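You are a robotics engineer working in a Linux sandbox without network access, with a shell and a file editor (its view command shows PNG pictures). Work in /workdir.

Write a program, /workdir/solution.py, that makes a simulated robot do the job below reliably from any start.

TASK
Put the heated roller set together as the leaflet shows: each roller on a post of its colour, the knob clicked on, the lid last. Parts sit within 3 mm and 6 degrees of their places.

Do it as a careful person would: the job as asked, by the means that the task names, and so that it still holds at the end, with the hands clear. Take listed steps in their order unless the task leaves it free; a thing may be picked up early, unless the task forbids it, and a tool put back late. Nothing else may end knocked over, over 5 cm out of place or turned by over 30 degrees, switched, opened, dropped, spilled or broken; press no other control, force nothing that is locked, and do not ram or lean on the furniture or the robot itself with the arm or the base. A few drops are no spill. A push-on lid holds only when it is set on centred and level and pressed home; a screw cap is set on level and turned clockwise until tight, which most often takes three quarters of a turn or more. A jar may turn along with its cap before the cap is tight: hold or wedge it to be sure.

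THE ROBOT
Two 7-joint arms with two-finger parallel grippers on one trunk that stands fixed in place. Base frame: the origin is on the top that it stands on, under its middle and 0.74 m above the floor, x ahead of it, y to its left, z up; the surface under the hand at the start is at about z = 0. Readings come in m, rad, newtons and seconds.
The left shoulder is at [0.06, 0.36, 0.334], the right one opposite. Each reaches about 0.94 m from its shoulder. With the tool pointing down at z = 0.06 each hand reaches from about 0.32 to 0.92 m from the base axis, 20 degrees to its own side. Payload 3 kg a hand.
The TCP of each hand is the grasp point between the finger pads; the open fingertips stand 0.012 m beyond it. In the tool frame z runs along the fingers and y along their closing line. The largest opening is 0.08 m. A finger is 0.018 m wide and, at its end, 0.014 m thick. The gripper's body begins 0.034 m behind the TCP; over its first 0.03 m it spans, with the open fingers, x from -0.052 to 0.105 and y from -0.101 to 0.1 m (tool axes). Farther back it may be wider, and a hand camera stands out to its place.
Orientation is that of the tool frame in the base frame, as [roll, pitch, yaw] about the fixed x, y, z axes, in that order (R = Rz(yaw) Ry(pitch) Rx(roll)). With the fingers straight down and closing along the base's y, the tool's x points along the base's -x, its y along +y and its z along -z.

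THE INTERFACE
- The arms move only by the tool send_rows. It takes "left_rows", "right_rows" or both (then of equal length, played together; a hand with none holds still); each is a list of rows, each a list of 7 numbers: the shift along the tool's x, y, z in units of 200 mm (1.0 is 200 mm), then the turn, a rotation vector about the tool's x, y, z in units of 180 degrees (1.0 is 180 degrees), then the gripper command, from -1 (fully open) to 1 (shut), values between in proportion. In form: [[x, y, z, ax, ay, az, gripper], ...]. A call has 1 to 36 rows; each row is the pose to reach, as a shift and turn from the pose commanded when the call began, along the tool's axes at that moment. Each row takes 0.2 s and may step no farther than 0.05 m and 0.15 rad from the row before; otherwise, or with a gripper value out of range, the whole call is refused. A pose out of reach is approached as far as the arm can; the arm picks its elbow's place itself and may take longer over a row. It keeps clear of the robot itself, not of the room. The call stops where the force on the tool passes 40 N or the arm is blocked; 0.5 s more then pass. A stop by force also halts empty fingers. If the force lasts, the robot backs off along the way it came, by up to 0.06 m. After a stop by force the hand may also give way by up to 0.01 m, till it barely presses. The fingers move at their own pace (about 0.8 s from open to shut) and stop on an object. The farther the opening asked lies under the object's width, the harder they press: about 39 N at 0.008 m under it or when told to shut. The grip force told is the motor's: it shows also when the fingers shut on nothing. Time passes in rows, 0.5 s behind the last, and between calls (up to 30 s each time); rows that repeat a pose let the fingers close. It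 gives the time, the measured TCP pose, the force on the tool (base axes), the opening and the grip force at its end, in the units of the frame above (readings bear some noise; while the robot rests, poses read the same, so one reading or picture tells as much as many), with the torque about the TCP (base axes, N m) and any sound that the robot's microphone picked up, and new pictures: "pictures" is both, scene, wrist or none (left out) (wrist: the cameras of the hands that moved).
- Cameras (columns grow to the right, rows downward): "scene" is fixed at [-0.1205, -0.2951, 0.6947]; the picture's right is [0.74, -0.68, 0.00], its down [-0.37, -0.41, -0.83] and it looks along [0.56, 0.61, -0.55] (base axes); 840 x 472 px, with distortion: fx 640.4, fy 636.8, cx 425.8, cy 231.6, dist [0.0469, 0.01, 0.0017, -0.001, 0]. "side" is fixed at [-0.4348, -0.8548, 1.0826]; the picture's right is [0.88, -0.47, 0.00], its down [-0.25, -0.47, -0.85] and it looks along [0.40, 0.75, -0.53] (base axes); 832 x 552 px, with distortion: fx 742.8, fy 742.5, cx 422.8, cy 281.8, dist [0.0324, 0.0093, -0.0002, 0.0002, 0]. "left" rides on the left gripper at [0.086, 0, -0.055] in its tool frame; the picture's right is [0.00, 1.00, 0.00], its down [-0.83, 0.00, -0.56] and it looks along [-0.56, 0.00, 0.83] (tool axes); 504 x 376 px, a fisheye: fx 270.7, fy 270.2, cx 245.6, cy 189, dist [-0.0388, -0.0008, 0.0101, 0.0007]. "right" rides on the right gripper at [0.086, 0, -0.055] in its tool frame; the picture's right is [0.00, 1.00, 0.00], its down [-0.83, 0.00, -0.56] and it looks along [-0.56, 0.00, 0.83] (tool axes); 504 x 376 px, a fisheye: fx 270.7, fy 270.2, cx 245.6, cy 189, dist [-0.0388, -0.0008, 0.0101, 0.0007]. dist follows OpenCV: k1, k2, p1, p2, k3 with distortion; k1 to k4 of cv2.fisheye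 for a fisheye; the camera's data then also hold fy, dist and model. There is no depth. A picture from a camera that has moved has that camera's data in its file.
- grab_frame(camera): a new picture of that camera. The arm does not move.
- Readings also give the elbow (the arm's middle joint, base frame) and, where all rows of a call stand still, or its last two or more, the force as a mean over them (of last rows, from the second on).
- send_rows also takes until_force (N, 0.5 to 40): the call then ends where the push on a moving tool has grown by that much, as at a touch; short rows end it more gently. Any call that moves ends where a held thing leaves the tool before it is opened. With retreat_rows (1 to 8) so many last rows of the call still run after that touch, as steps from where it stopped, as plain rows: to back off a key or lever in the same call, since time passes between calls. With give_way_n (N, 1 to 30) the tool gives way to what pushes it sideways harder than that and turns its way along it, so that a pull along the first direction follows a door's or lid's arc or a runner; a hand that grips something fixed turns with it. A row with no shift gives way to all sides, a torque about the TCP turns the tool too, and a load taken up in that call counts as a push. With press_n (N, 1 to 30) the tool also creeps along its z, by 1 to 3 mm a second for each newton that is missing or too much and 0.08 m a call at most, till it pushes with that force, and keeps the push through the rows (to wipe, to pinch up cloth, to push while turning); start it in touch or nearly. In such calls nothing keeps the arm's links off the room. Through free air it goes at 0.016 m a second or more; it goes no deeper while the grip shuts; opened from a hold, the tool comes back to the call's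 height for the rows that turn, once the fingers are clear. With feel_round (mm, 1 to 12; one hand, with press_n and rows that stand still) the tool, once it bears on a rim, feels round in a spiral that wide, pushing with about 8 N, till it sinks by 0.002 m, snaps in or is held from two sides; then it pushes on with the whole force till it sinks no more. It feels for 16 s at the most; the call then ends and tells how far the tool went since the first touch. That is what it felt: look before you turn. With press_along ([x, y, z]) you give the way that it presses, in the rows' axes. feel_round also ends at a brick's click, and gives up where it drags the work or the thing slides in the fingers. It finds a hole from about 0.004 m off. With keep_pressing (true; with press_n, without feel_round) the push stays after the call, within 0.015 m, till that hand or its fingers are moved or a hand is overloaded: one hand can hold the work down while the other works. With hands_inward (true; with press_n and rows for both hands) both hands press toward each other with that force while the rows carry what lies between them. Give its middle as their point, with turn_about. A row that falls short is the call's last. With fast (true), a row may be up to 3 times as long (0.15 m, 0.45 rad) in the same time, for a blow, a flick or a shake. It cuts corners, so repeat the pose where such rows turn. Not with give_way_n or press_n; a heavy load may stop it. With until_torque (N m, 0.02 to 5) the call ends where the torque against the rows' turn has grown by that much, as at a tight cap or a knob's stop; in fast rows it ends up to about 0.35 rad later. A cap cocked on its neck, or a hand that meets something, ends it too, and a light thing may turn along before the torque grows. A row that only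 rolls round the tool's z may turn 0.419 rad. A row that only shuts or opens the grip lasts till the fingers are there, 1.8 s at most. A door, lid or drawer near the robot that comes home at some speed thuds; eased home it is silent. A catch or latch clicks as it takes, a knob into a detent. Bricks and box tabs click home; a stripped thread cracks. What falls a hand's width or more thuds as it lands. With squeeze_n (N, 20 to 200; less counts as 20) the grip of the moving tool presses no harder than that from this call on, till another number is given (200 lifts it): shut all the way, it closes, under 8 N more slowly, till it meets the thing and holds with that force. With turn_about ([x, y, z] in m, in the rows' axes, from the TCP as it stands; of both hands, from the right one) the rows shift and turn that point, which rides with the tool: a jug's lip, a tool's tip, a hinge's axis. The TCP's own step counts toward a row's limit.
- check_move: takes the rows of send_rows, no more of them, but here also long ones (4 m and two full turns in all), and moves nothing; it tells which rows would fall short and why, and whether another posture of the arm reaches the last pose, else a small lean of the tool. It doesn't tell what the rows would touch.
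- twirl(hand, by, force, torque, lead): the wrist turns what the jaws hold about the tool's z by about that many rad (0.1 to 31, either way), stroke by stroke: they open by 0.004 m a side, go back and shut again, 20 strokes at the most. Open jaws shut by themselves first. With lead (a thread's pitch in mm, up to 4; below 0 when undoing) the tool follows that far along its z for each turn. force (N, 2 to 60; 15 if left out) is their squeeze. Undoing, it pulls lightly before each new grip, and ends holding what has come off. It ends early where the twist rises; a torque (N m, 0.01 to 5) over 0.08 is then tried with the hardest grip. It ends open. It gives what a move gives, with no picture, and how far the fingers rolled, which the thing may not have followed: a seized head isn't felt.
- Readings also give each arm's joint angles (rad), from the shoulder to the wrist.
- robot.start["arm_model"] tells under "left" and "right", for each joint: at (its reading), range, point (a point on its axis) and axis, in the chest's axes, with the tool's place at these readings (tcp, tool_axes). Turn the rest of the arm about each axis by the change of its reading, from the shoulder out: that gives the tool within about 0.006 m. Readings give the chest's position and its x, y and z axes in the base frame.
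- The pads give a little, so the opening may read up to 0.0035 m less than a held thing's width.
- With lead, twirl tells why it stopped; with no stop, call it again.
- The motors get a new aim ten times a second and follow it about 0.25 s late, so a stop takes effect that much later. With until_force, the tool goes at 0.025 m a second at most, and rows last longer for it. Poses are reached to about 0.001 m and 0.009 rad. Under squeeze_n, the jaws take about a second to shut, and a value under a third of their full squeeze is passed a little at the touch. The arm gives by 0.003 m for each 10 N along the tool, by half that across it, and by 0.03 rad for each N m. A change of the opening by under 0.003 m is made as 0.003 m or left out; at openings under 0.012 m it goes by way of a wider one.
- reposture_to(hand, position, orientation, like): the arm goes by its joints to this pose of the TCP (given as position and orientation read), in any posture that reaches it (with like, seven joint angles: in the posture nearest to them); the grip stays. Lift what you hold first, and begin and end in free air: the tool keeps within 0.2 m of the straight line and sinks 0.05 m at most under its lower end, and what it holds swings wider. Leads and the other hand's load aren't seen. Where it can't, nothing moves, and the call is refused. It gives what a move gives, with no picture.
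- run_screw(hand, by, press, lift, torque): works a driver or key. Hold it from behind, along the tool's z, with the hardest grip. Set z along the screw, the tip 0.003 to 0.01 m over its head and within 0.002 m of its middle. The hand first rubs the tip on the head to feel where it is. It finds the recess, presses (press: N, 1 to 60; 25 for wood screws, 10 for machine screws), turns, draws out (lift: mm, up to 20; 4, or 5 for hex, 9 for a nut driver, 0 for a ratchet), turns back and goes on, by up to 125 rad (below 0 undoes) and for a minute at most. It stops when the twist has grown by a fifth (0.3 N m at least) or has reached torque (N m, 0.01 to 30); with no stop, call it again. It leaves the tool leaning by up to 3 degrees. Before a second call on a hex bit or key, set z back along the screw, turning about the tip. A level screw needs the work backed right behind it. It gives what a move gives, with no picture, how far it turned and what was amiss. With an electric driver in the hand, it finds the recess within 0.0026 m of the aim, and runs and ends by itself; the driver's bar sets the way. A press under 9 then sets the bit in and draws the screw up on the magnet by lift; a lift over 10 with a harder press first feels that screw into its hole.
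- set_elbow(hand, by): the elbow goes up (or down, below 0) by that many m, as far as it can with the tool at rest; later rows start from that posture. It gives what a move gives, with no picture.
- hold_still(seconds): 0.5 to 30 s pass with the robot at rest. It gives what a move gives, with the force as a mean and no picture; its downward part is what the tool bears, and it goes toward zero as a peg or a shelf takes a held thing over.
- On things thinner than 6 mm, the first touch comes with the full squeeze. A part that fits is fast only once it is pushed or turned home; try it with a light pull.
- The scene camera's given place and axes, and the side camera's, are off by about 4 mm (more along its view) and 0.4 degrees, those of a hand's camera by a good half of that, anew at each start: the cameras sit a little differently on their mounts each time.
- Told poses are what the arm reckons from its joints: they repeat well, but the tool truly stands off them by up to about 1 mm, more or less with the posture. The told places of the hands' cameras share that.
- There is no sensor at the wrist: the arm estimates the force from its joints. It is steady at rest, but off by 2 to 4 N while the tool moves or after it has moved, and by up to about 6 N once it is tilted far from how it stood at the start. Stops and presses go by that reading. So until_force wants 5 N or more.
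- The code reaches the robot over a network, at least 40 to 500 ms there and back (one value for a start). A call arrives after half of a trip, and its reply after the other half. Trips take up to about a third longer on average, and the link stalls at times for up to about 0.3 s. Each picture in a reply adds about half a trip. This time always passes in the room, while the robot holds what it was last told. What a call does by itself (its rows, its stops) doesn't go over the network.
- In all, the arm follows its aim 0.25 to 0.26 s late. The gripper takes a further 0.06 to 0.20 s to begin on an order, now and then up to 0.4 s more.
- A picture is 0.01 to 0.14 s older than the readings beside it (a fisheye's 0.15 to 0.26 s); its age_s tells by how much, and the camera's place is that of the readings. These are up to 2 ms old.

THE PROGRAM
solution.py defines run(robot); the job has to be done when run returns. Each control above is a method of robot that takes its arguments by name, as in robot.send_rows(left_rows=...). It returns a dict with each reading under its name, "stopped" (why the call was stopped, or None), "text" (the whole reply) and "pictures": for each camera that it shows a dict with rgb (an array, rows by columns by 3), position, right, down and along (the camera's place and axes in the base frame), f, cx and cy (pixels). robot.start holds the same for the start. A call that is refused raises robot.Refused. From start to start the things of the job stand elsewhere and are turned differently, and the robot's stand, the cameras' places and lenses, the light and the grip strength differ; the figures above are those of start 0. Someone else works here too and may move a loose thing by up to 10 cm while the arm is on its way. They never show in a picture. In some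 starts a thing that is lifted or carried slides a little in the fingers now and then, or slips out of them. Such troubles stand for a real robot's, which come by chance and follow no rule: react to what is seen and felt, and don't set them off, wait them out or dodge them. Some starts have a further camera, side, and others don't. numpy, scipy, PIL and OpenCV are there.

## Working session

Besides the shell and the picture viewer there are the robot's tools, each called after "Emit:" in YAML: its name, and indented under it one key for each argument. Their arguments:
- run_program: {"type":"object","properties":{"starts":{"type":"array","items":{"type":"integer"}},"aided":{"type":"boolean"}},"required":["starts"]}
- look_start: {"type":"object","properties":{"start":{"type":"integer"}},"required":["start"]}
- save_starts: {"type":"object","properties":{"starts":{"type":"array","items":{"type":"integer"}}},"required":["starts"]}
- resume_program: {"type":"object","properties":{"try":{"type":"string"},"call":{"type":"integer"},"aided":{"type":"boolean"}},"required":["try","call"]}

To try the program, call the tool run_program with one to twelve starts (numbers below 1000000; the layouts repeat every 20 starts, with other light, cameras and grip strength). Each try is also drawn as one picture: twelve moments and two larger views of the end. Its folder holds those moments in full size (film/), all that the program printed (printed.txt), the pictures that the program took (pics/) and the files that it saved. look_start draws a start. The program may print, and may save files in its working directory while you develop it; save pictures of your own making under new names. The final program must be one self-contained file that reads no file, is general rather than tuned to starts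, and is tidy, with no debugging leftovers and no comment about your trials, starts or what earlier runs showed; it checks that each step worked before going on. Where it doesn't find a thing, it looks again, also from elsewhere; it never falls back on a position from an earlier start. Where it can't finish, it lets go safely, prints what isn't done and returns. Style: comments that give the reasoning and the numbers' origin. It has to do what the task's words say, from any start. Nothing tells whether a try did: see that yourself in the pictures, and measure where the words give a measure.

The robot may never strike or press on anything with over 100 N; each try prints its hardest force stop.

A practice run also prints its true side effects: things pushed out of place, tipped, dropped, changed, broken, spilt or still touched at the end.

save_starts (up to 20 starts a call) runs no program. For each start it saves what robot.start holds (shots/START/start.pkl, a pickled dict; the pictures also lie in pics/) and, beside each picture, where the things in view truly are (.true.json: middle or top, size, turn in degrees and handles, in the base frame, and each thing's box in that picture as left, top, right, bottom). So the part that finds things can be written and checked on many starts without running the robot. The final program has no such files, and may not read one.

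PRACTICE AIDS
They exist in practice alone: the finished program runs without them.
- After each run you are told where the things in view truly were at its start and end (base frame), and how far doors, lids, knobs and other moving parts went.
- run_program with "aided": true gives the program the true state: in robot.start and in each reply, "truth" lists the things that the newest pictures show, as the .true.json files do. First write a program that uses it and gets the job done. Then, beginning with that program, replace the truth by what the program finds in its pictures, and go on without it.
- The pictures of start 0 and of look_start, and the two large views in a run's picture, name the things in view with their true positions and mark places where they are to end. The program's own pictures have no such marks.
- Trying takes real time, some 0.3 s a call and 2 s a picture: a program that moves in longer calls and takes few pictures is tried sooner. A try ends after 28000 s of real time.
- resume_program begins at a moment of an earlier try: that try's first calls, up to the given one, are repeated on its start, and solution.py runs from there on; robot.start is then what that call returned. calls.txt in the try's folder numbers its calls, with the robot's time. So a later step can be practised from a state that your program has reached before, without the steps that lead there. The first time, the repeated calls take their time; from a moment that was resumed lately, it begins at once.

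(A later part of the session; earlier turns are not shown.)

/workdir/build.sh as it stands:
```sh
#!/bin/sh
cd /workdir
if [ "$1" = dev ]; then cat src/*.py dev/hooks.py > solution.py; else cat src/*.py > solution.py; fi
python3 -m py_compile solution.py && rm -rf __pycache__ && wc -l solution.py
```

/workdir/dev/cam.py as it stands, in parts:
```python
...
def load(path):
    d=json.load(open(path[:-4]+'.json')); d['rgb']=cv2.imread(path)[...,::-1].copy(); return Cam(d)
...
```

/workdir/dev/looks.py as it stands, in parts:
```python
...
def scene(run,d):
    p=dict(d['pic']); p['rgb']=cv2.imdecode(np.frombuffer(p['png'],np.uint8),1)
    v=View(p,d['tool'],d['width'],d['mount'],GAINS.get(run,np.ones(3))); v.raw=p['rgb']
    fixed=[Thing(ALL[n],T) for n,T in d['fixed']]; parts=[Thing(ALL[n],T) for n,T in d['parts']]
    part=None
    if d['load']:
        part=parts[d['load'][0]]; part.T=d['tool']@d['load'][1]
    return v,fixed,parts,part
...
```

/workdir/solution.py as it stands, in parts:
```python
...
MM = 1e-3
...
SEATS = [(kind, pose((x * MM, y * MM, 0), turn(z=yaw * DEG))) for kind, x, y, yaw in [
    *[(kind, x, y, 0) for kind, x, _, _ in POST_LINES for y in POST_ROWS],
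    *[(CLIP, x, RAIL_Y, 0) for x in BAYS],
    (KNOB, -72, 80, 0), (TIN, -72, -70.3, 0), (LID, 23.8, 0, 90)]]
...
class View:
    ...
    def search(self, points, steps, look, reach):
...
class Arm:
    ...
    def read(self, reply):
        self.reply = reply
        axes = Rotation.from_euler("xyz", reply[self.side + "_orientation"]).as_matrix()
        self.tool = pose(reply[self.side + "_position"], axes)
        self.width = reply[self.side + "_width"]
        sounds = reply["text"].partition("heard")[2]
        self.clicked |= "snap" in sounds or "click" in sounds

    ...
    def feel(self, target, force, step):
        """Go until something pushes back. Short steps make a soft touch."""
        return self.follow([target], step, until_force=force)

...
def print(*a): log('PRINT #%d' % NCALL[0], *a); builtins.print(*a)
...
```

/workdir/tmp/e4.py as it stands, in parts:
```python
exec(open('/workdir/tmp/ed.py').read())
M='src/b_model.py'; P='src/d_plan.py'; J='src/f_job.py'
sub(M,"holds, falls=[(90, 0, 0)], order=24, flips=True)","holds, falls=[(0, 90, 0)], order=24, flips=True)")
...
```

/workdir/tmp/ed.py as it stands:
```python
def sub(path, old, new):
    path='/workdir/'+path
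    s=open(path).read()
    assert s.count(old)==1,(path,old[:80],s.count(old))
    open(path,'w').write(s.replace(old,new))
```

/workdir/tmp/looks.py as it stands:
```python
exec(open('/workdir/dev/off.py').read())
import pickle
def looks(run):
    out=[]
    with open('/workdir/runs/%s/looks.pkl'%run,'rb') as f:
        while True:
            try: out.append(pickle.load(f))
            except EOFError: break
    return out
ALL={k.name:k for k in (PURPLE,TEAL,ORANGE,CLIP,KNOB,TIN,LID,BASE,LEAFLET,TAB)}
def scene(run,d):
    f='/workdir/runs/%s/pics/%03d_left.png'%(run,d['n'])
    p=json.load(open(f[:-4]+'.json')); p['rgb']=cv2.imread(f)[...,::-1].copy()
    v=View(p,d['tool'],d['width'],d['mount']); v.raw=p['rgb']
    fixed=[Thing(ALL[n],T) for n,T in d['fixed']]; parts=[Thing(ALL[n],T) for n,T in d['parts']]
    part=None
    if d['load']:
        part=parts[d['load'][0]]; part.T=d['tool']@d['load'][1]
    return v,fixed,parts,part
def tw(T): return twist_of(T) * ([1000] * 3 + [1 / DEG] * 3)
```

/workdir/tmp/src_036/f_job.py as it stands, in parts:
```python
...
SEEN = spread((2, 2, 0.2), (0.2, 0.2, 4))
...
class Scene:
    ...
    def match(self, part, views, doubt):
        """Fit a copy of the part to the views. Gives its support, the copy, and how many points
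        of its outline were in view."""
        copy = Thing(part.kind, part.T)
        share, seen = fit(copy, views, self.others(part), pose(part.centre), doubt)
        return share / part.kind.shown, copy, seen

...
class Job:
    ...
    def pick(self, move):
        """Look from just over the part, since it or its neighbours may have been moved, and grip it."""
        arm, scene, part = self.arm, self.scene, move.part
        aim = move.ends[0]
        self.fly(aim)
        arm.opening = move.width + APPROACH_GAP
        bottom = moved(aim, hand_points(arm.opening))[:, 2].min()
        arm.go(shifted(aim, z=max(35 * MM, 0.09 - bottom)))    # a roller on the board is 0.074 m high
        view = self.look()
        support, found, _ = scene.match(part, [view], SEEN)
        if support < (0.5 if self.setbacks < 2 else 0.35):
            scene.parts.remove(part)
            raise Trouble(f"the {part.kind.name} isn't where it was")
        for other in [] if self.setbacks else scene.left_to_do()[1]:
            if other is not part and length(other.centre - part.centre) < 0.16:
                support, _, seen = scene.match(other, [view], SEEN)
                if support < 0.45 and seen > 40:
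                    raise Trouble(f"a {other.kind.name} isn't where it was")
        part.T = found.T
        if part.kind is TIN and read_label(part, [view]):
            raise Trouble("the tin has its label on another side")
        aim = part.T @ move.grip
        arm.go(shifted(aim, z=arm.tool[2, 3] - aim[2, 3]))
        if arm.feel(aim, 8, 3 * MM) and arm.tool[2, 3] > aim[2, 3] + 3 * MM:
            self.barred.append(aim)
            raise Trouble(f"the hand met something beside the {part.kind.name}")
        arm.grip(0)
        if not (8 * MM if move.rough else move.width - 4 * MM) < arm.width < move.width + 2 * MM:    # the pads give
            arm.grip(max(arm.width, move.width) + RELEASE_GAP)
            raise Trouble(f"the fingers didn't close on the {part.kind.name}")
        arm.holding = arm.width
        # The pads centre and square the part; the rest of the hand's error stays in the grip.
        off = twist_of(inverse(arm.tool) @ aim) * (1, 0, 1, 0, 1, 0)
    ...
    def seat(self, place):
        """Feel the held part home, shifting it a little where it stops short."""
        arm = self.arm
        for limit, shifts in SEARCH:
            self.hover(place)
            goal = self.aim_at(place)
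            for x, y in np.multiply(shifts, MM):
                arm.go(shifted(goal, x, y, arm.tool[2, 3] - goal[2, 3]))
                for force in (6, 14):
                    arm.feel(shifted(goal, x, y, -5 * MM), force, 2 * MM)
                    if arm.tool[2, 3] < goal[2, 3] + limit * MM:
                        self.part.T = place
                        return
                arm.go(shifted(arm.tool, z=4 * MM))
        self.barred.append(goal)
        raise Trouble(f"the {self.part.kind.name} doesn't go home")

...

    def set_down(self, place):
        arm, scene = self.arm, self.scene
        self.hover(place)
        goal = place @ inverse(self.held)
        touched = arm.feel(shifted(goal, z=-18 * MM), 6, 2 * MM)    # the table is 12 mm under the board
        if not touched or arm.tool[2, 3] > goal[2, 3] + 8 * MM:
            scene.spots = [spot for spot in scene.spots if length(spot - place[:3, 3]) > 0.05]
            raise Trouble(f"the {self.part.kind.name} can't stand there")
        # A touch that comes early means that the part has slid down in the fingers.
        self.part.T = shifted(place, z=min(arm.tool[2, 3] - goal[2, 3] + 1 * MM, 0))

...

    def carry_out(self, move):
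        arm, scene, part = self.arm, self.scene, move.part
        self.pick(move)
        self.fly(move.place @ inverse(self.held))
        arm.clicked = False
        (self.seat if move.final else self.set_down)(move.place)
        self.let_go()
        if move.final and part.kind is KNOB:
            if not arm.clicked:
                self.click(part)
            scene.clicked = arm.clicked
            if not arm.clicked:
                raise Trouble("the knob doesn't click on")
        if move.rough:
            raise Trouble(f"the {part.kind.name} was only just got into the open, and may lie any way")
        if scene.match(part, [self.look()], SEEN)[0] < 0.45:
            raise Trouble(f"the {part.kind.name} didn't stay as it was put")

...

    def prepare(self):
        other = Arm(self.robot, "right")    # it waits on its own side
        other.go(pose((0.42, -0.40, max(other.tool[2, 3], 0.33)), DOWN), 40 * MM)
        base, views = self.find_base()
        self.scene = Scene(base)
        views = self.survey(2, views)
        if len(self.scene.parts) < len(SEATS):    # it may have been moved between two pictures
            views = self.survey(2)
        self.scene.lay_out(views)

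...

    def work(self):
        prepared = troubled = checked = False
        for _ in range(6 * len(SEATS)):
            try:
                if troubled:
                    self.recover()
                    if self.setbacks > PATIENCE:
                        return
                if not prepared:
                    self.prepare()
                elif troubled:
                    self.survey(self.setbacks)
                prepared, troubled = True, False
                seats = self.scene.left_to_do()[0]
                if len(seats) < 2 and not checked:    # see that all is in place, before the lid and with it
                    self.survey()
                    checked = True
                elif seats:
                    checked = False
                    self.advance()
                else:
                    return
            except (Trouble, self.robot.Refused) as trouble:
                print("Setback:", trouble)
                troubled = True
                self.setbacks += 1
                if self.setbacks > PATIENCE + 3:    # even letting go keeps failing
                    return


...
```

```bash
cd /workdir; cat tmp/t_end2.py; ls runs/036_start1013 runs/036_start1013/pics | head -20; ls runs/036_start1013/pics | tail -6; cat runs/036_start1013/pics/$(ls runs/036_start1013/pics | grep json | tail -1) | head -c 900; df -h /workdir | tail -1
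```

```text
exec(open('/workdir/dev/looks.py').read())
tiles=[]
for run in sys.argv[1:]:
    D=looks(run)
    surv=[d for d in D if d['stage']=='survey'][-4:]
    ims=[]
    for d,c in [(surv[1],[.36,.495,.07]),(D[-1],[.40,.495,.08])]:
        v,fixed,parts,held=scene(run,d)
        ims.append(cv2.resize(overlay(v,[],s=2,crop=c,size=200,gain=1.5),(280,280),interpolation=cv2.INTER_AREA))
    t=np.hstack(ims); cv2.putText(t,run[-4:],(4,16),0,.6,(0,255,255),2); tiles.append(t)
while len(tiles)%3: tiles.append(0*tiles[0])
cv2.imwrite('tmp/a.png',np.vstack([np.hstack(tiles[i:i+3]) for i in range(0,len(tiles),3)]))
runs/036_start1013:
calls.txt
film
film.png
log.txt
looks.pkl
pics
printed.txt
solution.py

runs/036_start1013/pics:
172_left.json
172_left.png
175_left.json
175_left.png
178_left.json
178_left.png
181_left.json
181_left.png
184_left.json
784_left.json
784_left.png
787_left.json
787_left.png
790_left.json
790_left.png
{"position": [0.2927, 0.1645, 0.3508], "right": [0.6394, 0.7689, -0.0065], "down": [0.767, -0.6372, 0.0758], "along": [0.0541, -0.0534, -0.9971], "f": 270.7, "cx": 245.6, "cy": 189.0, "fy": 270.2, "dist": [-0.0388, -0.0008, 0.0101, 0.0007], "model": "fisheye", "age_s": 0.214}/dev/vda        252G  5.0G   77G   7% /
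```

```bash
cd /workdir; cat > tmp/e1.py <<'EOF'
exec(open('tmp/ed.py').read())
J='src/f_job.py'
sub(J,"""        if arm.feel(aim, 8, 3 * MM) and arm.tool[2, 3] > aim[2, 3] + 3 * MM:
""","""        # The force reads up to 4 N off in motion, so 8 N is a sure touch and still a light one.
        if arm.feel(aim, 8, 3 * MM) and arm.tool[2, 3] > aim[2, 3] + 3 * MM:
""")
sub(J,"""                for force in (6, 14):
""","""                for force in (6, 14):    # just over the reading's error, then enough for a snug fit
""")
sub(J,"""        support, found, _ = scene.match(part, [view], SEEN)
        if support < (0.5 if self.setbacks < 2 else 0.35):
""","""        # One view is weaker than the survey's many, so it counts for less if they keep finding the part here.
        support, found, _ = scene.match(part, [view], SEEN)
        if support < (0.5 if self.setbacks < 2 else 0.35):
""")
sub(J,"""    def carry_out(self, move):
        arm, scene""","""    def carry_out(self, move):
        \"\"\"Pick, carry, put down and let go, and see that the part stays.\"\"\"
        arm, scene""")
sub(J,"""    def set_down(self, place):
        arm, scene""","""    def set_down(self, place):
        \"\"\"Lower the held part onto a bare spot until it touches.\"\"\"
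        arm, scene""")
sub(J,"""    def prepare(self):
        other""","""    def prepare(self):
        \"\"\"Clear the way, and find the base and the parts.\"\"\"
        other""")
sub(J,"""    def work(self):
        prepared = troubled = checked = False
        for _ in range(6 * len(SEATS)):
""","""    def work(self):
        \"\"\"Fill the seats one by one. After a setback, empty the hand and look anew, each time more widely.\"\"\"
        prepared = troubled = checked = False
        for _ in range(6 * len(SEATS)):    # a part takes up to four moves; the rest is for setbacks
""")
EOF
python3 tmp/e1.py; ./build.sh; awk 'length>120{print FILENAME": "FNR}' solution.py
python3 - <<'EOF'
import ast,re,collections
s=open('/workdir/solution.py').read(); t=ast.parse(s)
names=collections.Counter()
for n in ast.walk(t):
    if isinstance(n,ast.Name) and isinstance(n.ctx,ast.Load): names[n.id]+=1
    if isinstance(n,ast.Attribute) and isinstance(n.ctx,ast.Load): names[n.attr]+=1
for n in ast.walk(t):
    if isinstance(n,(ast.FunctionDef,ast.ClassDef)) and not names[n.name] and not n.name.startswith('__'): print('unused def',n.name)
    if isinstance(n,ast.Name) and isinstance(n.ctx,ast.Store) and not names[n.id] and n.id!='_': print('unused',n.id,n.lineno)
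    if isinstance(n,ast.Attribute) and isinstance(n.ctx,ast.Store) and not names[n.attr]: print('unused attr',n.attr,n.lineno)
    if isinstance(n,ast.FunctionDef):
        used={m.id for m in ast.walk(n) if isinstance(m,ast.Name) and isinstance(m.ctx,ast.Load)}
        for a in n.args.args:
            if a.arg not in used and a.arg!='self': print('unused arg',n.name,a.arg)
        for m in ast.walk(n):
            if isinstance(m,ast.Name) and isinstance(m.ctx,ast.Store) and m.id not in used and m.id!='_': print('unused local',n.name,m.id)
print([l for l in s.splitlines() if re.search(r'open\(|pickle|truth|trial|debug|TODO|print\(',l)])
EOF
```

```text
1473 solution.py
unused local likely_places score
unused local likely_places score
['                print("Setback:", trouble)', '        print("The hand stays where it is:", trouble)', '    print("Not done: " + ", ".join(left) if left else "The set is together.")']
```

Emit:
run_program:
  starts: [58,59,60,61,62,63,64,65,66,67,68,69]

```text
start 58: the program ran to its end; ended at 980 s after 454 calls; force stops 0; side effects: none; picture: runs/037_start58/film.png
truly, at the start (base frame, m): large heated roller middle [0.225, 0.182, 0.043], turned -90.0 degrees; large heated roller middle [0.297, 0.251, 0.043], turned -90.0 degrees; large heated roller middle [0.441, 0.32, 0.043], turned -90.0 degrees; large heated roller middle [0.441, 0.182, 0.043], turned -90.0 degrees; medium heated roller middle [0.225, 0.32, 0.043], turned -90.0 degrees; medium heated roller middle [0.297, 0.182, 0.043], turned -90.0 degrees; medium heated roller middle [0.369, 0.251, 0.043], turned -90.0 degrees; medium heated roller middle [0.441, 0.251, 0.043], turned -90.0 degrees; small heated roller middle [0.225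, 0.251, 0.043], turned -90.0 degrees; small heated roller middle [0.297, 0.32, 0.043], turned -90.0 degrees; small heated roller middle [0.369, 0.32, 0.043], turned -90.0 degrees; small heated roller middle [0.369, 0.182, 0.043], turned -90.0 degrees; claw clip middle [0.24, 0.59, 0.035], turned -90.0 degrees; claw clip middle [0.24, 0.53, 0.035], turned -90.0 degrees; claw clip middle [0.24, 0.47, 0.035], turned -90.0 degrees; claw clip middle [0.24, 0.41, 0.035], turned -90.0 degrees
truly, at the end (base frame, m): large heated roller middle [0.465, 0.448, 0.083], turned 22.0 degrees; large heated roller middle [0.465, 0.494, 0.083], turned -9.0 degrees; large heated roller middle [0.465, 0.541, 0.083], turned -21.0 degrees; large heated roller middle [0.465, 0.588, 0.083], turned -3.0 degrees; medium heated roller middle [0.423, 0.447, 0.083], turned -87.0 degrees; medium heated roller middle [0.422, 0.494, 0.083], turned -8.0 degrees; medium heated roller middle [0.423, 0.541, 0.083], turned -119.0 degrees; medium heated roller middle [0.422, 0.588, 0.083], turned -27.0 degrees; small heated roller middle [0.384, 0.447, 0.083], turned -54.0 degrees; small heated roller middle [0.385, 0.493, 0.083], turned -80.0 degrees; small heated roller middle [0.384, 0.541, 0.083], turned -61.0 degrees; small heated roller middle [0.384, 0.588, 0.083], turned -37.0 degrees; claw clip middle [0.469, 0.4, 0.075], turned -180.0 degrees; claw clip middle [0.439, 0.4, 0.075], turned 180.0 degrees; claw clip middle [0.41, 0.4, 0.075], turned -180.0 degrees; claw clip middle [0.379, 0.4, 0.075], turned 0.0 degrees
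The set is together.

start 59: the program ran to its end; ended at 1137 s after 544 calls; force stops 0; side effects: none; picture: runs/037_start59/film.png
truly, at the start (base frame, m): large heated roller middle [0.225, 0.182, 0.043], turned -90.0 degrees; large heated roller middle [0.297, 0.251, 0.043], turned -90.0 degrees; large heated roller middle [0.441, 0.32, 0.043], turned -90.0 degrees; large heated roller middle [0.441, 0.182, 0.043], turned -90.0 degrees; medium heated roller middle [0.225, 0.32, 0.043], turned -90.0 degrees; medium heated roller middle [0.297, 0.182, 0.043], turned -90.0 degrees; medium heated roller middle [0.369, 0.251, 0.043], turned -90.0 degrees; medium heated roller middle [0.441, 0.251, 0.043], turned -90.0 degrees; small heated roller middle [0.225, 0.251, 0.043], turned -90.0 degrees; small heated roller middle [0.297, 0.32, 0.043], turned -90.0 degrees; small heated roller middle [0.369, 0.32, 0.043], turned -90.0 degrees; small heated roller middle [0.369, 0.182, 0.043], turned -90.0 degrees; claw clip middle [0.24, 0.59, 0.035], turned -90.0 degrees; claw clip middle [0.24, 0.53, 0.035], turned -90.0 degrees; claw clip middle [0.24, 0.47, 0.035], turned -90.0 degrees; claw clip middle [0.24, 0.41, 0.035], turned -90.0 degrees
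truly, at the end (base frame, m): large heated roller middle [0.465, 0.447, 0.083], turned -108.0 degrees; large heated roller middle [0.465, 0.494, 0.083], turned -8.0 degrees; large heated roller middle [0.466, 0.541, 0.083], turned -29.0 degrees; large heated roller middle [0.465, 0.588, 0.083], turned -4.0 degrees; medium heated roller middle [0.423, 0.447, 0.083], turned -78.0 degrees; medium heated roller middle [0.422, 0.494, 0.083], turned -1.0 degrees; medium heated roller middle [0.422, 0.541, 0.083], turned -20.0 degrees; medium heated roller middle [0.422, 0.589, 0.083], turned -62.0 degrees; small heated roller middle [0.385, 0.447, 0.083], turned -61.0 degrees; small heated roller middle [0.384, 0.494, 0.083], turned -76.0 degrees; small heated roller middle [0.384, 0.541, 0.083], turned -62.0 degrees; small heated roller middle [0.384, 0.588, 0.083], turned -79.0 degrees; claw clip middle [0.469, 0.4, 0.075], turned -180.0 degrees; claw clip middle [0.439, 0.4, 0.075], turned 180.0 degrees; claw clip middle [0.41, 0.4, 0.075], turned 180.0 degrees; claw clip middle [0.38, 0.4, 0.075], turned 180.0 degrees
Setback: the part slipped out of the fingers
Setback: the part slipped out of the fingers
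Setback: the part slipped out of the fingers
The set is together.

start 60: the program ran to its end; ended at 981 s after 502 calls; force stops 0; side effects: none; picture: runs/037_start60/film.png
truly, at the start (base frame, m): large heated roller middle [0.225, 0.182, 0.043], turned -90.0 degrees; large heated roller middle [0.297, 0.251, 0.043], turned -90.0 degrees; large heated roller middle [0.441, 0.32, 0.043], turned -90.0 degrees; large heated roller middle [0.441, 0.182, 0.043], turned -90.0 degrees; medium heated roller middle [0.225, 0.32, 0.043], turned -90.0 degrees; medium heated roller middle [0.297, 0.182, 0.043], turned -90.0 degrees; medium heated roller middle [0.369, 0.251, 0.043], turned -90.0 degrees; medium heated roller middle [0.441, 0.251, 0.043], turned -90.0 degrees; small heated roller middle [0.225, 0.251, 0.043], turned -90.0 degrees; small heated roller middle [0.297, 0.32, 0.043], turned -90.0 degrees; small heated roller middle [0.369, 0.32, 0.043], turned -90.0 degrees; small heated roller middle [0.369, 0.182, 0.043], turned -90.0 degrees; claw clip middle [0.24, 0.59, 0.035], turned -90.0 degrees; claw clip middle [0.24, 0.53, 0.035], turned -90.0 degrees; claw clip middle [0.24, 0.47, 0.035], turned -90.0 degrees; claw clip middle [0.24, 0.41, 0.035], turned -90.0 degrees
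truly, at the end (base frame, m): large heated roller middle [0.466, 0.447, 0.083], turned -86.0 degrees; large heated roller middle [0.466, 0.494, 0.083], turned -106.0 degrees; large heated roller middle [0.465, 0.588, 0.083], turned -19.0 degrees; large heated roller middle [0.466, 0.541, 0.083], turned 7.0 degrees; medium heated roller middle [0.422, 0.447, 0.083], turned -126.0 degrees; medium heated roller middle [0.423, 0.494, 0.083], turned -14.0 degrees; medium heated roller middle [0.422, 0.541, 0.083], turned -17.0 degrees; medium heated roller middle [0.422, 0.588, 0.083], turned -31.0 degrees; small heated roller middle [0.384, 0.447, 0.083], turned -51.0 degrees; small heated roller middle [0.384, 0.494, 0.083], turned -86.0 degrees; small heated roller middle [0.384, 0.587, 0.083], turned -69.0 degrees; small heated roller middle [0.384, 0.54, 0.083], turned -32.0 degrees; claw clip middle [0.47, 0.4, 0.075], turned -180.0 degrees; claw clip middle [0.44, 0.4, 0.075], turned -180.0 degrees; claw clip middle [0.41, 0.4, 0.075], turned 180.0 degrees; claw clip middle [0.379, 0.4, 0.075], turned 0.0 degrees
Setback: the part slipped out of the fingers
The set is together.

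start 61: the program ran to its end; ended at 969 s after 488 calls; force stops 0; side effects: none; picture: runs/037_start61/film.png
truly, at the start (base frame, m): large heated roller middle [0.225, 0.182, 0.043], turned -90.0 degrees; large heated roller middle [0.297, 0.251, 0.043], turned -90.0 degrees; large heated roller middle [0.441, 0.32, 0.043], turned -90.0 degrees; large heated roller middle [0.441, 0.182, 0.043], turned -90.0 degrees; medium heated roller middle [0.225, 0.32, 0.043], turned -90.0 degrees; medium heated roller middle [0.297, 0.182, 0.043], turned -90.0 degrees; medium heated roller middle [0.369, 0.251, 0.043], turned -90.0 degrees; medium heated roller middle [0.441, 0.251, 0.043], turned -90.0 degrees; small heated roller middle [0.225, 0.251, 0.043], turned -90.0 degrees; small heated roller middle [0.297, 0.32, 0.043], turned -90.0 degrees; small heated roller middle [0.369, 0.32, 0.043], turned -90.0 degrees; small heated roller middle [0.369, 0.182, 0.043], turned -90.0 degrees; claw clip middle [0.24, 0.59, 0.035], turned -90.0 degrees; claw clip middle [0.24, 0.53, 0.035], turned -90.0 degrees; claw clip middle [0.24, 0.47, 0.035], turned -90.0 degrees; claw clip middle [0.24, 0.41, 0.035], turned -90.0 degrees
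truly, at the end (base frame, m): large heated roller middle [0.465, 0.448, 0.083], turned -101.0 degrees; large heated roller middle [0.465, 0.495, 0.083], turned 2.0 degrees; large heated roller middle [0.465, 0.542, 0.083], turned -23.0 degrees; large heated roller middle [0.466, 0.588, 0.083], turned 0.0 degrees; medium heated roller middle [0.422, 0.447, 0.083], turned -76.0 degrees; medium heated roller middle [0.422, 0.495, 0.083], turned -7.0 degrees; medium heated roller middle [0.422, 0.542, 0.083], turned -27.0 degrees; medium heated roller middle [0.422, 0.588, 0.083], turned -41.0 degrees; small heated roller middle [0.384, 0.447, 0.083], turned -50.0 degrees; small heated roller middle [0.384, 0.494, 0.083], turned -78.0 degrees; small heated roller middle [0.383, 0.541, 0.083], turned -71.0 degrees; small heated roller middle [0.384, 0.588, 0.083], turned -12.0 degrees; claw clip middle [0.469, 0.4, 0.075], turned 180.0 degrees; claw clip middle [0.439, 0.4, 0.075], turned 180.0 degrees; claw clip middle [0.409, 0.4, 0.075], turned -180.0 degrees; claw clip middle [0.379, 0.4, 0.075], turned 0.0 degrees
Setback: the part slipped out of the fingers
Setback: the part slipped out of the fingers
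The set is together.

start 62: the program ran to its end; ended at 972 s after 438 calls; force stops 0; side effects: none; picture: runs/037_start62/film.png
truly, at the start (base frame, m): large heated roller middle [0.225, 0.182, 0.043], turned -90.0 degrees; large heated roller middle [0.297, 0.251, 0.043], turned -90.0 degrees; large heated roller middle [0.441, 0.32, 0.043], turned -90.0 degrees; large heated roller middle [0.441, 0.182, 0.043], turned -90.0 degrees; medium heated roller middle [0.225, 0.32, 0.043], turned -90.0 degrees; medium heated roller middle [0.297, 0.182, 0.043], turned -90.0 degrees; medium heated roller middle [0.369, 0.251, 0.043], turned -90.0 degrees; medium heated roller middle [0.441, 0.251, 0.043], turned -90.0 degrees; small heated roller middle [0.225, 0.251, 0.043], turned -90.0 degrees; small heated roller middle [0.297, 0.32, 0.043], turned -90.0 degrees; small heated roller middle [0.369, 0.32, 0.043], turned -90.0 degrees; small heated roller middle [0.369, 0.182, 0.043], turned -90.0 degrees; claw clip middle [0.24, 0.59, 0.035], turned -90.0 degrees; claw clip middle [0.24, 0.53, 0.035], turned -90.0 degrees; claw clip middle [0.24, 0.47, 0.035], turned -90.0 degrees; claw clip middle [0.24, 0.41, 0.035], turned -90.0 degrees
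truly, at the end (base frame, m): large heated roller middle [0.465, 0.447, 0.083], turned -100.0 degrees; large heated roller middle [0.465, 0.493, 0.083], turned -122.0 degrees; large heated roller middle [0.465, 0.588, 0.083], turned -29.0 degrees; large heated roller middle [0.465, 0.541, 0.083], turned -12.0 degrees; medium heated roller middle [0.422, 0.446, 0.083], turned -78.0 degrees; medium heated roller middle [0.422, 0.494, 0.083], turned -3.0 degrees; medium heated roller middle [0.422, 0.541, 0.083], turned -20.0 degrees; medium heated roller middle [0.422, 0.588, 0.083], turned -25.0 degrees; small heated roller middle [0.384, 0.446, 0.083], turned -56.0 degrees; small heated roller middle [0.384, 0.494, 0.083], turned -77.0 degrees; small heated roller middle [0.384, 0.541, 0.083], turned -58.0 degrees; small heated roller middle [0.384, 0.588, 0.083], turned -28.0 degrees; claw clip middle [0.469, 0.4, 0.075], turned 179.0 degrees; claw clip middle [0.44, 0.4, 0.075], turned 180.0 degrees; claw clip middle [0.41, 0.4, 0.075], turned 180.0 degrees; claw clip middle [0.38, 0.4, 0.075], turned -1.0 degrees
The set is together.

start 63: the program ran to its end; ended at 1070 s after 525 calls; force stops 1, the hardest at 40 N; side effects: none; picture: runs/037_start63/film.png
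truly, at the start (base frame, m): large heated roller middle [0.225, 0.182, 0.043], turned -90.0 degrees; large heated roller middle [0.297, 0.251, 0.043], turned -90.0 degrees; large heated roller middle [0.441, 0.32, 0.043], turned -90.0 degrees; large heated roller middle [0.441, 0.182, 0.043], turned -90.0 degrees; medium heated roller middle [0.225, 0.32, 0.043], turned -90.0 degrees; medium heated roller middle [0.297, 0.182, 0.043], turned -90.0 degrees; medium heated roller middle [0.369, 0.251, 0.043], turned -90.0 degrees; medium heated roller middle [0.441, 0.251, 0.043], turned -90.0 degrees; small heated roller middle [0.225, 0.251, 0.043], turned -90.0 degrees; small heated roller middle [0.297, 0.32, 0.043], turned -90.0 degrees; small heated roller middle [0.369, 0.32, 0.043], turned -90.0 degrees; small heated roller middle [0.369, 0.182, 0.043], turned -90.0 degrees; claw clip middle [0.24, 0.59, 0.035], turned -90.0 degrees; claw clip middle [0.24, 0.53, 0.035], turned -90.0 degrees; claw clip middle [0.24, 0.47, 0.035], turned -90.0 degrees; claw clip middle [0.24, 0.41, 0.035], turned -90.0 degrees
truly, at the end (base frame, m): large heated roller middle [0.465, 0.447, 0.083], turned -100.0 degrees; large heated roller middle [0.465, 0.493, 0.083], turned -102.0 degrees; large heated roller middle [0.465, 0.541, 0.083], turned -19.0 degrees; large heated roller middle [0.465, 0.588, 0.083], turned -2.0 degrees; medium heated roller middle [0.423, 0.447, 0.083], turned -85.0 degrees; medium heated roller middle [0.423, 0.494, 0.083], turned 1.0 degrees; medium heated roller middle [0.422, 0.54, 0.083], turned -107.0 degrees; medium heated roller middle [0.423, 0.587, 0.083], turned -37.0 degrees; small heated roller middle [0.384, 0.447, 0.083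], turned -58.0 degrees; small heated roller middle [0.384, 0.494, 0.083], turned -59.0 degrees; small heated roller middle [0.385, 0.541, 0.083], turned -68.0 degrees; small heated roller middle [0.384, 0.587, 0.083], turned -36.0 degrees; claw clip middle [0.469, 0.4, 0.075], turned 179.0 degrees; claw clip middle [0.439, 0.4, 0.075], turned 180.0 degrees; claw clip middle [0.409, 0.4, 0.075], turned -180.0 degrees; claw clip middle [0.379, 0.4, 0.075], turned 0.0 degrees
Setback: the part slipped out of the fingers
The set is together.

start 64: the program ran to its end; ended at 1125 s after 529 calls; force stops 0; side effects: none; picture: runs/037_start64/film.png
truly, at the start (base frame, m): large heated roller middle [0.225, 0.182, 0.043], turned -90.0 degrees; large heated roller middle [0.297, 0.251, 0.043], turned -90.0 degrees; large heated roller middle [0.441, 0.32, 0.043], turned -90.0 degrees; large heated roller middle [0.441, 0.182, 0.043], turned -90.0 degrees; medium heated roller middle [0.225, 0.32, 0.043], turned -90.0 degrees; medium heated roller middle [0.297, 0.182, 0.043], turned -90.0 degrees; medium heated roller middle [0.369, 0.251, 0.043], turned -90.0 degrees; medium heated roller middle [0.441, 0.251, 0.043], turned -90.0 degrees; small heated roller middle [0.225, 0.251, 0.043], turned -90.0 degrees; small heated roller middle [0.297, 0.32, 0.043], turned -90.0 degrees; small heated roller middle [0.369, 0.32, 0.043], turned -90.0 degrees; small heated roller middle [0.369, 0.182, 0.043], turned -90.0 degrees; claw clip middle [0.24, 0.59, 0.035], turned -90.0 degrees; claw clip middle [0.24, 0.53, 0.035], turned -90.0 degrees; claw clip middle [0.24, 0.47, 0.035], turned -90.0 degrees; claw clip middle [0.24, 0.41, 0.035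], turned -90.0 degrees
truly, at the end (base frame, m): large heated roller middle [0.465, 0.448, 0.083], turned -106.0 degrees; large heated roller middle [0.465, 0.494, 0.083], turned -109.0 degrees; large heated roller middle [0.465, 0.588, 0.083], turned -22.0 degrees; large heated roller middle [0.465, 0.541, 0.083], turned -1.0 degrees; medium heated roller middle [0.423, 0.447, 0.083], turned -57.0 degrees; medium heated roller middle [0.423, 0.494, 0.083], turned -90.0 degrees; medium heated roller middle [0.423, 0.541, 0.083], turned -27.0 degrees; medium heated roller middle [0.423, 0.588, 0.083], turned -32.0 degrees; small heated roller middle [0.384, 0.447, 0.083], turned -61.0 degrees; small heated roller middle [0.384, 0.494, 0.083], turned -78.0 degrees; small heated roller middle [0.384, 0.54, 0.083], turned -69.0 degrees; small heated roller middle [0.384, 0.588, 0.083], turned -49.0 degrees; claw clip middle [0.469, 0.4, 0.075], turned 180.0 degrees; claw clip middle [0.44, 0.4, 0.075], turned 180.0 degrees; claw clip middle [0.41, 0.4, 0.075], turned -180.0 degrees; claw clip middle [0.38, 0.4, 0.075], turned 0.0 degrees
Setback: the part slipped out of the fingers
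Setback: the part slipped out of the fingers
The set is together.

start 65: the program ran to its end; ended at 1042 s after 439 calls; force stops 0; side effects: none; picture: runs/037_start65/film.png
truly, at the start (base frame, m): large heated roller middle [0.225, 0.182, 0.043], turned -90.0 degrees; large heated roller middle [0.297, 0.251, 0.043], turned -90.0 degrees; large heated roller middle [0.441, 0.32, 0.043], turned -90.0 degrees; large heated roller middle [0.441, 0.182, 0.043], turned -90.0 degrees; medium heated roller middle [0.225, 0.32, 0.043], turned -90.0 degrees; medium heated roller middle [0.297, 0.182, 0.043], turned -90.0 degrees; medium heated roller middle [0.369, 0.251, 0.043], turned -90.0 degrees; medium heated roller middle [0.441, 0.251, 0.043], turned -90.0 degrees; small heated roller middle [0.225, 0.251, 0.043], turned -90.0 degrees; small heated roller middle [0.297, 0.32, 0.043], turned -90.0 degrees; small heated roller middle [0.369, 0.32, 0.043], turned -90.0 degrees; small heated roller middle [0.369, 0.182, 0.043], turned -90.0 degrees; claw clip middle [0.24, 0.59, 0.035], turned -90.0 degrees; claw clip middle [0.24, 0.53, 0.035], turned -90.0 degrees; claw clip middle [0.24, 0.47, 0.035], turned -90.0 degrees; claw clip middle [0.24, 0.41, 0.035], turned -90.0 degrees
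truly, at the end (base frame, m): large heated roller middle [0.465, 0.447, 0.083], turned -102.0 degrees; large heated roller middle [0.466, 0.494, 0.083], turned -108.0 degrees; large heated roller middle [0.466, 0.588, 0.083], turned -25.0 degrees; large heated roller middle [0.465, 0.541, 0.083], turned 0.0 degrees; medium heated roller middle [0.423, 0.447, 0.083], turned -83.0 degrees; medium heated roller middle [0.422, 0.494, 0.083], turned -14.0 degrees; medium heated roller middle [0.422, 0.541, 0.083], turned -16.0 degrees; medium heated roller middle [0.423, 0.588, 0.083], turned -29.0 degrees; small heated roller middle [0.384, 0.447, 0.083], turned -61.0 degrees; small heated roller middle [0.384, 0.494, 0.083], turned -77.0 degrees; small heated roller middle [0.384, 0.54, 0.083], turned -59.0 degrees; small heated roller middle [0.384, 0.587, 0.083], turned -47.0 degrees; claw clip middle [0.469, 0.4, 0.075], turned 180.0 degrees; claw clip middle [0.44, 0.4, 0.075], turned 180.0 degrees; claw clip middle [0.41, 0.4, 0.075], turned -180.0 degrees; claw clip middle [0.38, 0.4, 0.075], turned 180.0 degrees
The set is together.

start 66: the program ran to its end; ended at 896 s after 439 calls; force stops 0; side effects: none; picture: runs/037_start66/film.png
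truly, at the start (base frame, m): large heated roller middle [0.225, 0.182, 0.043], turned -90.0 degrees; large heated roller middle [0.297, 0.251, 0.043], turned -90.0 degrees; large heated roller middle [0.441, 0.32, 0.043], turned -90.0 degrees; large heated roller middle [0.441, 0.182, 0.043], turned -90.0 degrees; medium heated roller middle [0.225, 0.32, 0.043], turned -90.0 degrees; medium heated roller middle [0.297, 0.182, 0.043], turned -90.0 degrees; medium heated roller middle [0.369, 0.251, 0.043], turned -90.0 degrees; medium heated roller middle [0.441, 0.251, 0.043], turned -90.0 degrees; small heated roller middle [0.225, 0.251, 0.043], turned -90.0 degrees; small heated roller middle [0.297, 0.32, 0.043], turned -90.0 degrees; small heated roller middle [0.369, 0.32, 0.043], turned -90.0 degrees; small heated roller middle [0.369, 0.182, 0.043], turned -90.0 degrees; claw clip middle [0.24, 0.59, 0.035], turned -90.0 degrees; claw clip middle [0.24, 0.53, 0.035], turned -90.0 degrees; claw clip middle [0.24, 0.47, 0.035], turned -90.0 degrees; claw clip middle [0.24, 0.41, 0.035], turned -90.0 degrees
truly, at the end (base frame, m): large heated roller middle [0.465, 0.448, 0.083], turned -81.0 degrees; large heated roller middle [0.465, 0.494, 0.083], turned -107.0 degrees; large heated roller middle [0.465, 0.588, 0.083], turned -23.0 degrees; large heated roller middle [0.465, 0.541, 0.083], turned 2.0 degrees; medium heated roller middle [0.423, 0.447, 0.083], turned -53.0 degrees; medium heated roller middle [0.422, 0.494, 0.083], turned -1.0 degrees; medium heated roller middle [0.422, 0.541, 0.083], turned -16.0 degrees; medium heated roller middle [0.422, 0.588, 0.083], turned -24.0 degrees; small heated roller middle [0.384, 0.447, 0.083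], turned -60.0 degrees; small heated roller middle [0.384, 0.494, 0.083], turned -73.0 degrees; small heated roller middle [0.384, 0.54, 0.083], turned -88.0 degrees; small heated roller middle [0.384, 0.588, 0.083], turned -69.0 degrees; claw clip middle [0.469, 0.4, 0.075], turned 180.0 degrees; claw clip middle [0.44, 0.4, 0.075], turned 180.0 degrees; claw clip middle [0.41, 0.4, 0.075], turned -180.0 degrees; claw clip middle [0.38, 0.4, 0.075], turned 0.0 degrees
The set is together.

start 67: the program ran to its end; ended at 1167 s after 577 calls; force stops 0; side effects: none; picture: runs/037_start67/film.png
truly, at the start (base frame, m): large heated roller middle [0.225, 0.182, 0.043], turned -90.0 degrees; large heated roller middle [0.297, 0.251, 0.043], turned -90.0 degrees; large heated roller middle [0.441, 0.32, 0.043], turned -90.0 degrees; large heated roller middle [0.441, 0.182, 0.043], turned -90.0 degrees; medium heated roller middle [0.225, 0.32, 0.043], turned -90.0 degrees; medium heated roller middle [0.297, 0.182, 0.043], turned -90.0 degrees; medium heated roller middle [0.369, 0.251, 0.043], turned -90.0 degrees; medium heated roller middle [0.441, 0.251, 0.043], turned -90.0 degrees; small heated roller middle [0.225, 0.251, 0.043], turned -90.0 degrees; small heated roller middle [0.297, 0.32, 0.043], turned -90.0 degrees; small heated roller middle [0.369, 0.32, 0.043], turned -90.0 degrees; small heated roller middle [0.369, 0.182, 0.043], turned -90.0 degrees; claw clip middle [0.24, 0.59, 0.035], turned -90.0 degrees; claw clip middle [0.24, 0.53, 0.035], turned -90.0 degrees; claw clip middle [0.24, 0.47, 0.035], turned -90.0 degrees; claw clip middle [0.24, 0.41, 0.035], turned -90.0 degrees
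truly, at the end (base frame, m): large heated roller middle [0.465, 0.494, 0.083], turned -82.0 degrees; large heated roller middle [0.465, 0.448, 0.083], turned -64.0 degrees; large heated roller middle [0.465, 0.541, 0.083], turned -22.0 degrees; large heated roller middle [0.465, 0.589, 0.083], turned -10.0 degrees; medium heated roller middle [0.422, 0.447, 0.083], turned -8.0 degrees; medium heated roller middle [0.422, 0.494, 0.083], turned -1.0 degrees; medium heated roller middle [0.422, 0.588, 0.083], turned -17.0 degrees; medium heated roller middle [0.421, 0.541, 0.083], turned -7.0 degrees; small heated roller middle [0.384, 0.447, 0.083], turned -50.0 degrees; small heated roller middle [0.384, 0.494, 0.083], turned -79.0 degrees; small heated roller middle [0.383, 0.541, 0.083], turned -61.0 degrees; small heated roller middle [0.384, 0.588, 0.083], turned -50.0 degrees; claw clip middle [0.469, 0.4, 0.075], turned 180.0 degrees; claw clip middle [0.439, 0.4, 0.075], turned 180.0 degrees; claw clip middle [0.409, 0.4, 0.075], turned -180.0 degrees; claw clip middle [0.379, 0.4, 0.075], turned 0.0 degrees
Setback: the purple roller isn't where it was
Setback: the part slipped out of the fingers
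Setback: the part slipped out of the fingers
The set is together.

start 68: the program ran to its end; ended at 887 s after 442 calls; force stops 0; side effects: none; picture: runs/037_start68/film.png
truly, at the start (base frame, m): large heated roller middle [0.225, 0.182, 0.043], turned -90.0 degrees; large heated roller middle [0.297, 0.251, 0.043], turned -90.0 degrees; large heated roller middle [0.441, 0.32, 0.043], turned -90.0 degrees; large heated roller middle [0.441, 0.182, 0.043], turned -90.0 degrees; medium heated roller middle [0.225, 0.32, 0.043], turned -90.0 degrees; medium heated roller middle [0.297, 0.182, 0.043], turned -90.0 degrees; medium heated roller middle [0.369, 0.251, 0.043], turned -90.0 degrees; medium heated roller middle [0.441, 0.251, 0.043], turned -90.0 degrees; small heated roller middle [0.225, 0.251, 0.043], turned -90.0 degrees; small heated roller middle [0.297, 0.32, 0.043], turned -90.0 degrees; small heated roller middle [0.369, 0.32, 0.043], turned -90.0 degrees; small heated roller middle [0.369, 0.182, 0.043], turned -90.0 degrees; claw clip middle [0.24, 0.59, 0.035], turned -90.0 degrees; claw clip middle [0.24, 0.53, 0.035], turned -90.0 degrees; claw clip middle [0.24, 0.47, 0.035], turned -90.0 degrees; claw clip middle [0.24, 0.41, 0.035], turned -90.0 degrees
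truly, at the end (base frame, m): large heated roller middle [0.465, 0.447, 0.083], turned -92.0 degrees; large heated roller middle [0.465, 0.493, 0.083], turned -107.0 degrees; large heated roller middle [0.465, 0.541, 0.083], turned -29.0 degrees; large heated roller middle [0.465, 0.588, 0.083], turned -6.0 degrees; medium heated roller middle [0.423, 0.447, 0.083], turned -85.0 degrees; medium heated roller middle [0.422, 0.494, 0.083], turned -4.0 degrees; medium heated roller middle [0.422, 0.541, 0.083], turned -8.0 degrees; medium heated roller middle [0.422, 0.588, 0.083], turned -29.0 degrees; small heated roller middle [0.384, 0.447, 0.083], turned -51.0 degrees; small heated roller middle [0.385, 0.494, 0.083], turned -74.0 degrees; small heated roller middle [0.384, 0.541, 0.083], turned -68.0 degrees; small heated roller middle [0.384, 0.588, 0.083], turned -35.0 degrees; claw clip middle [0.469, 0.4, 0.075], turned 180.0 degrees; claw clip middle [0.44, 0.4, 0.075], turned -180.0 degrees; claw clip middle [0.41, 0.4, 0.075], turned 180.0 degrees; claw clip middle [0.38, 0.4, 0.075], turned 0.0 degrees
The set is together.

start 69: the program ran to its end; ended at 991 s after 457 calls; force stops 0; side effects: none; picture: runs/037_start69/film.png
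truly, at the start (base frame, m): large heated roller middle [0.225, 0.182, 0.043], turned -90.0 degrees; large heated roller middle [0.297, 0.251, 0.043], turned -90.0 degrees; large heated roller middle [0.441, 0.32, 0.043], turned -90.0 degrees; large heated roller middle [0.441, 0.182, 0.043], turned -90.0 degrees; medium heated roller middle [0.225, 0.32, 0.043], turned -90.0 degrees; medium heated roller middle [0.297, 0.182, 0.043], turned -90.0 degrees; medium heated roller middle [0.369, 0.251, 0.043], turned -90.0 degrees; medium heated roller middle [0.441, 0.251, 0.043], turned -90.0 degrees; small heated roller middle [0.225, 0.251, 0.043], turned -90.0 degrees; small heated roller middle [0.297, 0.32, 0.043], turned -90.0 degrees; small heated roller middle [0.369, 0.32, 0.043], turned -90.0 degrees; small heated roller middle [0.369, 0.182, 0.043], turned -90.0 degrees; claw clip middle [0.24, 0.59, 0.035], turned -90.0 degrees; claw clip middle [0.24, 0.53, 0.035], turned -90.0 degrees; claw clip middle [0.24, 0.47, 0.035], turned -90.0 degrees; claw clip middle [0.24, 0.41, 0.035], turned -90.0 degrees
truly, at the end (base frame, m): large heated roller middle [0.465, 0.447, 0.083], turned -104.0 degrees; large heated roller middle [0.465, 0.494, 0.083], turned -115.0 degrees; large heated roller middle [0.465, 0.588, 0.083], turned -21.0 degrees; large heated roller middle [0.465, 0.541, 0.083], turned 0.0 degrees; medium heated roller middle [0.423, 0.447, 0.083], turned -78.0 degrees; medium heated roller middle [0.422, 0.494, 0.083], turned -10.0 degrees; medium heated roller middle [0.422, 0.541, 0.083], turned -15.0 degrees; medium heated roller middle [0.423, 0.588, 0.083], turned -29.0 degrees; small heated roller middle [0.384, 0.447, 0.083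], turned -51.0 degrees; small heated roller middle [0.384, 0.494, 0.083], turned -73.0 degrees; small heated roller middle [0.384, 0.541, 0.083], turned -69.0 degrees; small heated roller middle [0.384, 0.588, 0.083], turned -39.0 degrees; claw clip middle [0.47, 0.4, 0.075], turned 180.0 degrees; claw clip middle [0.439, 0.4, 0.075], turned -180.0 degrees; claw clip middle [0.41, 0.4, 0.075], turned 180.0 degrees; claw clip middle [0.379, 0.4, 0.075], turned 0.0 degrees
The set is together.
```

```bash
cd /workdir; ls runs/037_start63/pics | tail -22 | grep png | tr '\n' ' '; echo; grep -v "send_rows$\|check_move$" runs/037_start63/calls.txt | tail; ls runs/037_start63 runs/037_start63/film; cat dev/looks.py
```

```text
534_left.png 537_left.png 540_left.png 543_left.png 548_left.png 556_left.png 562_left.png 565_left.png 568_left.png 571_left.png 574_left.png 
401 831.8 s reposture_to
419 864.2 s reposture_to
440 909.3 s reposture_to
462 952.3 s reposture_to
525 1069.5 s reposture_to
runs/037_start63:
calls.txt
film
film.png
pics
printed.txt
solution.py

runs/037_start63/film:
00_0s.png
01_42s.png
02_63s.png
03_130s.png
04_191s.png
05_242s.png
06_343s.png
07_430s.png
08_602s.png
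09_832s.png
10_924s.png
11_1070s.png
exec(open('/workdir/dev/off.py').read())
import pickle
def looks(run):
    out=[]
    with open('/workdir/runs/%s/looks.pkl'%run,'rb') as f:
        while True:
            try: out.append(pickle.load(f))
            except EOFError: break
    return out
ALL={k.name:k for k in (PURPLE,TEAL,ORANGE,CLIP,KNOB,TIN,LID,BASE,LEAFLET,TAB)}
GAINS={}
def scene(run,d):
    p=dict(d['pic']); p['rgb']=cv2.imdecode(np.frombuffer(p['png'],np.uint8),1)
    v=View(p,d['tool'],d['width'],d['mount'],GAINS.get(run,np.ones(3))); v.raw=p['rgb']
    fixed=[Thing(ALL[n],T) for n,T in d['fixed']]; parts=[Thing(ALL[n],T) for n,T in d['parts']]
    part=None
    if d['load']:
        part=parts[d['load'][0]]; part.T=d['tool']@d['load'][1]
    return v,fixed,parts,part
def tw(T): return twist_of(T) * ([1000] * 3 + [1 / DEG] * 3)
def survey_views(run,k=11):
    GAINS.pop(run,0); V=[scene(run,d)[0] for d in looks(run)[:k]]
    for v in V: v.T=v.tool@CAMT
    b=Thing(BASE,Tz(.4,.495,.052))
    r=fit(b,V[:7],[],b.T,spread((5,5,3),(.1,.1,2)),(9,7,5,4,3,2,2),mount=spread((3,3,3),(.3,.3,.3)))
    for v in V: v.T=v.tool@inverse(V[0].tool)@V[0].T
    GAINS[run]=colour_gains(b,V[:7])
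    for v in V: v.balance(GAINS[run])
    return V,b
def lean(T): return 'yaw %.0f lean %.0f' % (sum(bearings(T)) / DEG, np.arctan2(T[2, 0], -T[2, 2]) / DEG)
def show_move(m,t=0): print(m.part.kind.name,(m.part.centre*1000).round(),lean(m.ends[0]),'->',(moved(m.place,m.part.kind.centre)*1000).round(),lean(m.ends[1]),'final' if m.final else 'STAGE','%.1f'%m.cost,'w%.0f'%(m.width*1000),(m.grip[:3,3]*1000).round(),'%.1fs'%t)
def scene_of(d):
    fixed=[Thing(ALL[n],T) for n,T in d['fixed']]
    sc=Scene(fixed[0]); sc.fixed=fixed; sc.parts=[Thing(ALL[n],T) for n,T in d['parts']]
    sc.spots=d['spots']; sc.board=sc.plank(d['board'].min(0)/MM,d['board'].max(0)/MM); sc.clicked=d['clicked']
    return sc
```

```bash
cd /workdir; cat > tmp/t_end3.py <<'EOF'
# end montage for builds without hooks: the look before the lid and the last look, rectified round the base
import sys,glob,json,cv2,numpy as np
def crop(f,c,half,size):
    j=json.load(open(f[:-3]+'json')); im=cv2.imread(f)
    R=np.array([j['right'],j['down'],j['along']]); e=np.array(j['position'])
    z=np.array(c)-e; d=np.linalg.norm(z); z/=d
    x=np.array([0,-1.,0]); x-=z*(x@z); x/=np.linalg.norm(x); y=np.cross(z,x)
    u=np.linspace(-half,half,size); U,V=np.meshgrid(u,u)
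    q=(z*d+U[...,None]*x+V[...,None]*y)@R.T
    r=np.linalg.norm(q[...,:2],axis=-1); a=np.arctan2(r,q[...,2]); a=a*np.polyval([*j['dist'][::-1],1],a*a)
    m=q[...,:2]/r[...,None]*a[...,None]*(j['f'],j['fy'])+(j['cx'],j['cy'])
    o=cv2.remap(im,np.float32(m),None,cv2.INTER_CUBIC).astype(float)
    return np.uint8(np.clip(o*215/np.percentile(o,98),0,255))
def best(fs,c):
    def s(f):
        j=json.load(open(f[:-3]+'json')); z=np.array(c)-j['position']; return np.arccos(z@j['along']/np.linalg.norm(z))
    return min(fs,key=s)
tiles=[]
for run in sys.argv[1:]:
    fs=sorted(glob.glob('/workdir/runs/%s/pics/*_left.png'%run),key=lambda f:int(f.split('/')[-1].split('_')[0]))
    hi=[f for f in fs if json.load(open(f[:-3]+'json'))['position'][2]>0.33]
    c=[.39,.495,.07]
    t=np.hstack([crop(best(hi[-8:-4],c),c,.14,320),crop(best(hi[-4:],c),c,.14,320)])
    cv2.putText(t,run.split('start')[1],(4,18),0,.7,(0,255,255),2); tiles.append(t)
while len(tiles)%2: tiles.append(0*tiles[0])
cv2.imwrite('tmp/a.png',np.vstack([np.hstack(tiles[i:i+2]) for i in range(0,len(tiles),2)]))
EOF
python3 tmp/t_end3.py 037_start{58,59,60,61,62,63}; cp tmp/a.png tmp/end_a.png; python3 tmp/t_end3.py 037_start{64,65,66,67,68,69}; cp tmp/a.png tmp/end_b.png; sed -n 420,464p runs/037_start63/calls.txt | tr '\n' ';' | sed 's/ s send_rows//g'; echo; ls runs/037_start63/pics | grep png | tail -32 | tr '\n' ' '
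```

```text
420 864.3 s check_move;421 869.9;422 873.0;423 874.0;424 874.9;425 875.8;426 881.6;427 883.4;428 884.5;429 889.9;430 892.9;431 894.0;432 896.0;433 897.5;434 899.0;435 899.8;436 901.1 s check_move;437 901.3 s check_move;438 902.8;439 906.5;440 909.3 s reposture_to;441 909.5 s check_move;442 909.6 s check_move;443 912.5 s check_move;444 915.8;445 916.8;446 917.6;447 918.6;448 924.5;449 926.0;450 926.9;451 932.3;452 933.2;453 935.4;454 936.4;455 938.1;456 939.0;457 940.3 s check_move;458 940.5 s check_move;459 942.0;460 947.5;461 950.1;462 952.3 s reposture_to;463 952.5 s check_move;464 955.6;
378_left.png 383_left.png 390_left.png 395_left.png 400_left.png 407_left.png 418_left.png 423_left.png 434_left.png 439_left.png 453_left.png 456_left.png 459_left.png 462_left.png 472_left.png 484_left.png 495_left.png 506_left.png 516_left.png 524_left.png 530_left.png 534_left.png 537_left.png 540_left.png 543_left.png 548_left.png 556_left.png 562_left.png 565_left.png 568_left.png 571_left.png 574_left.png 
```

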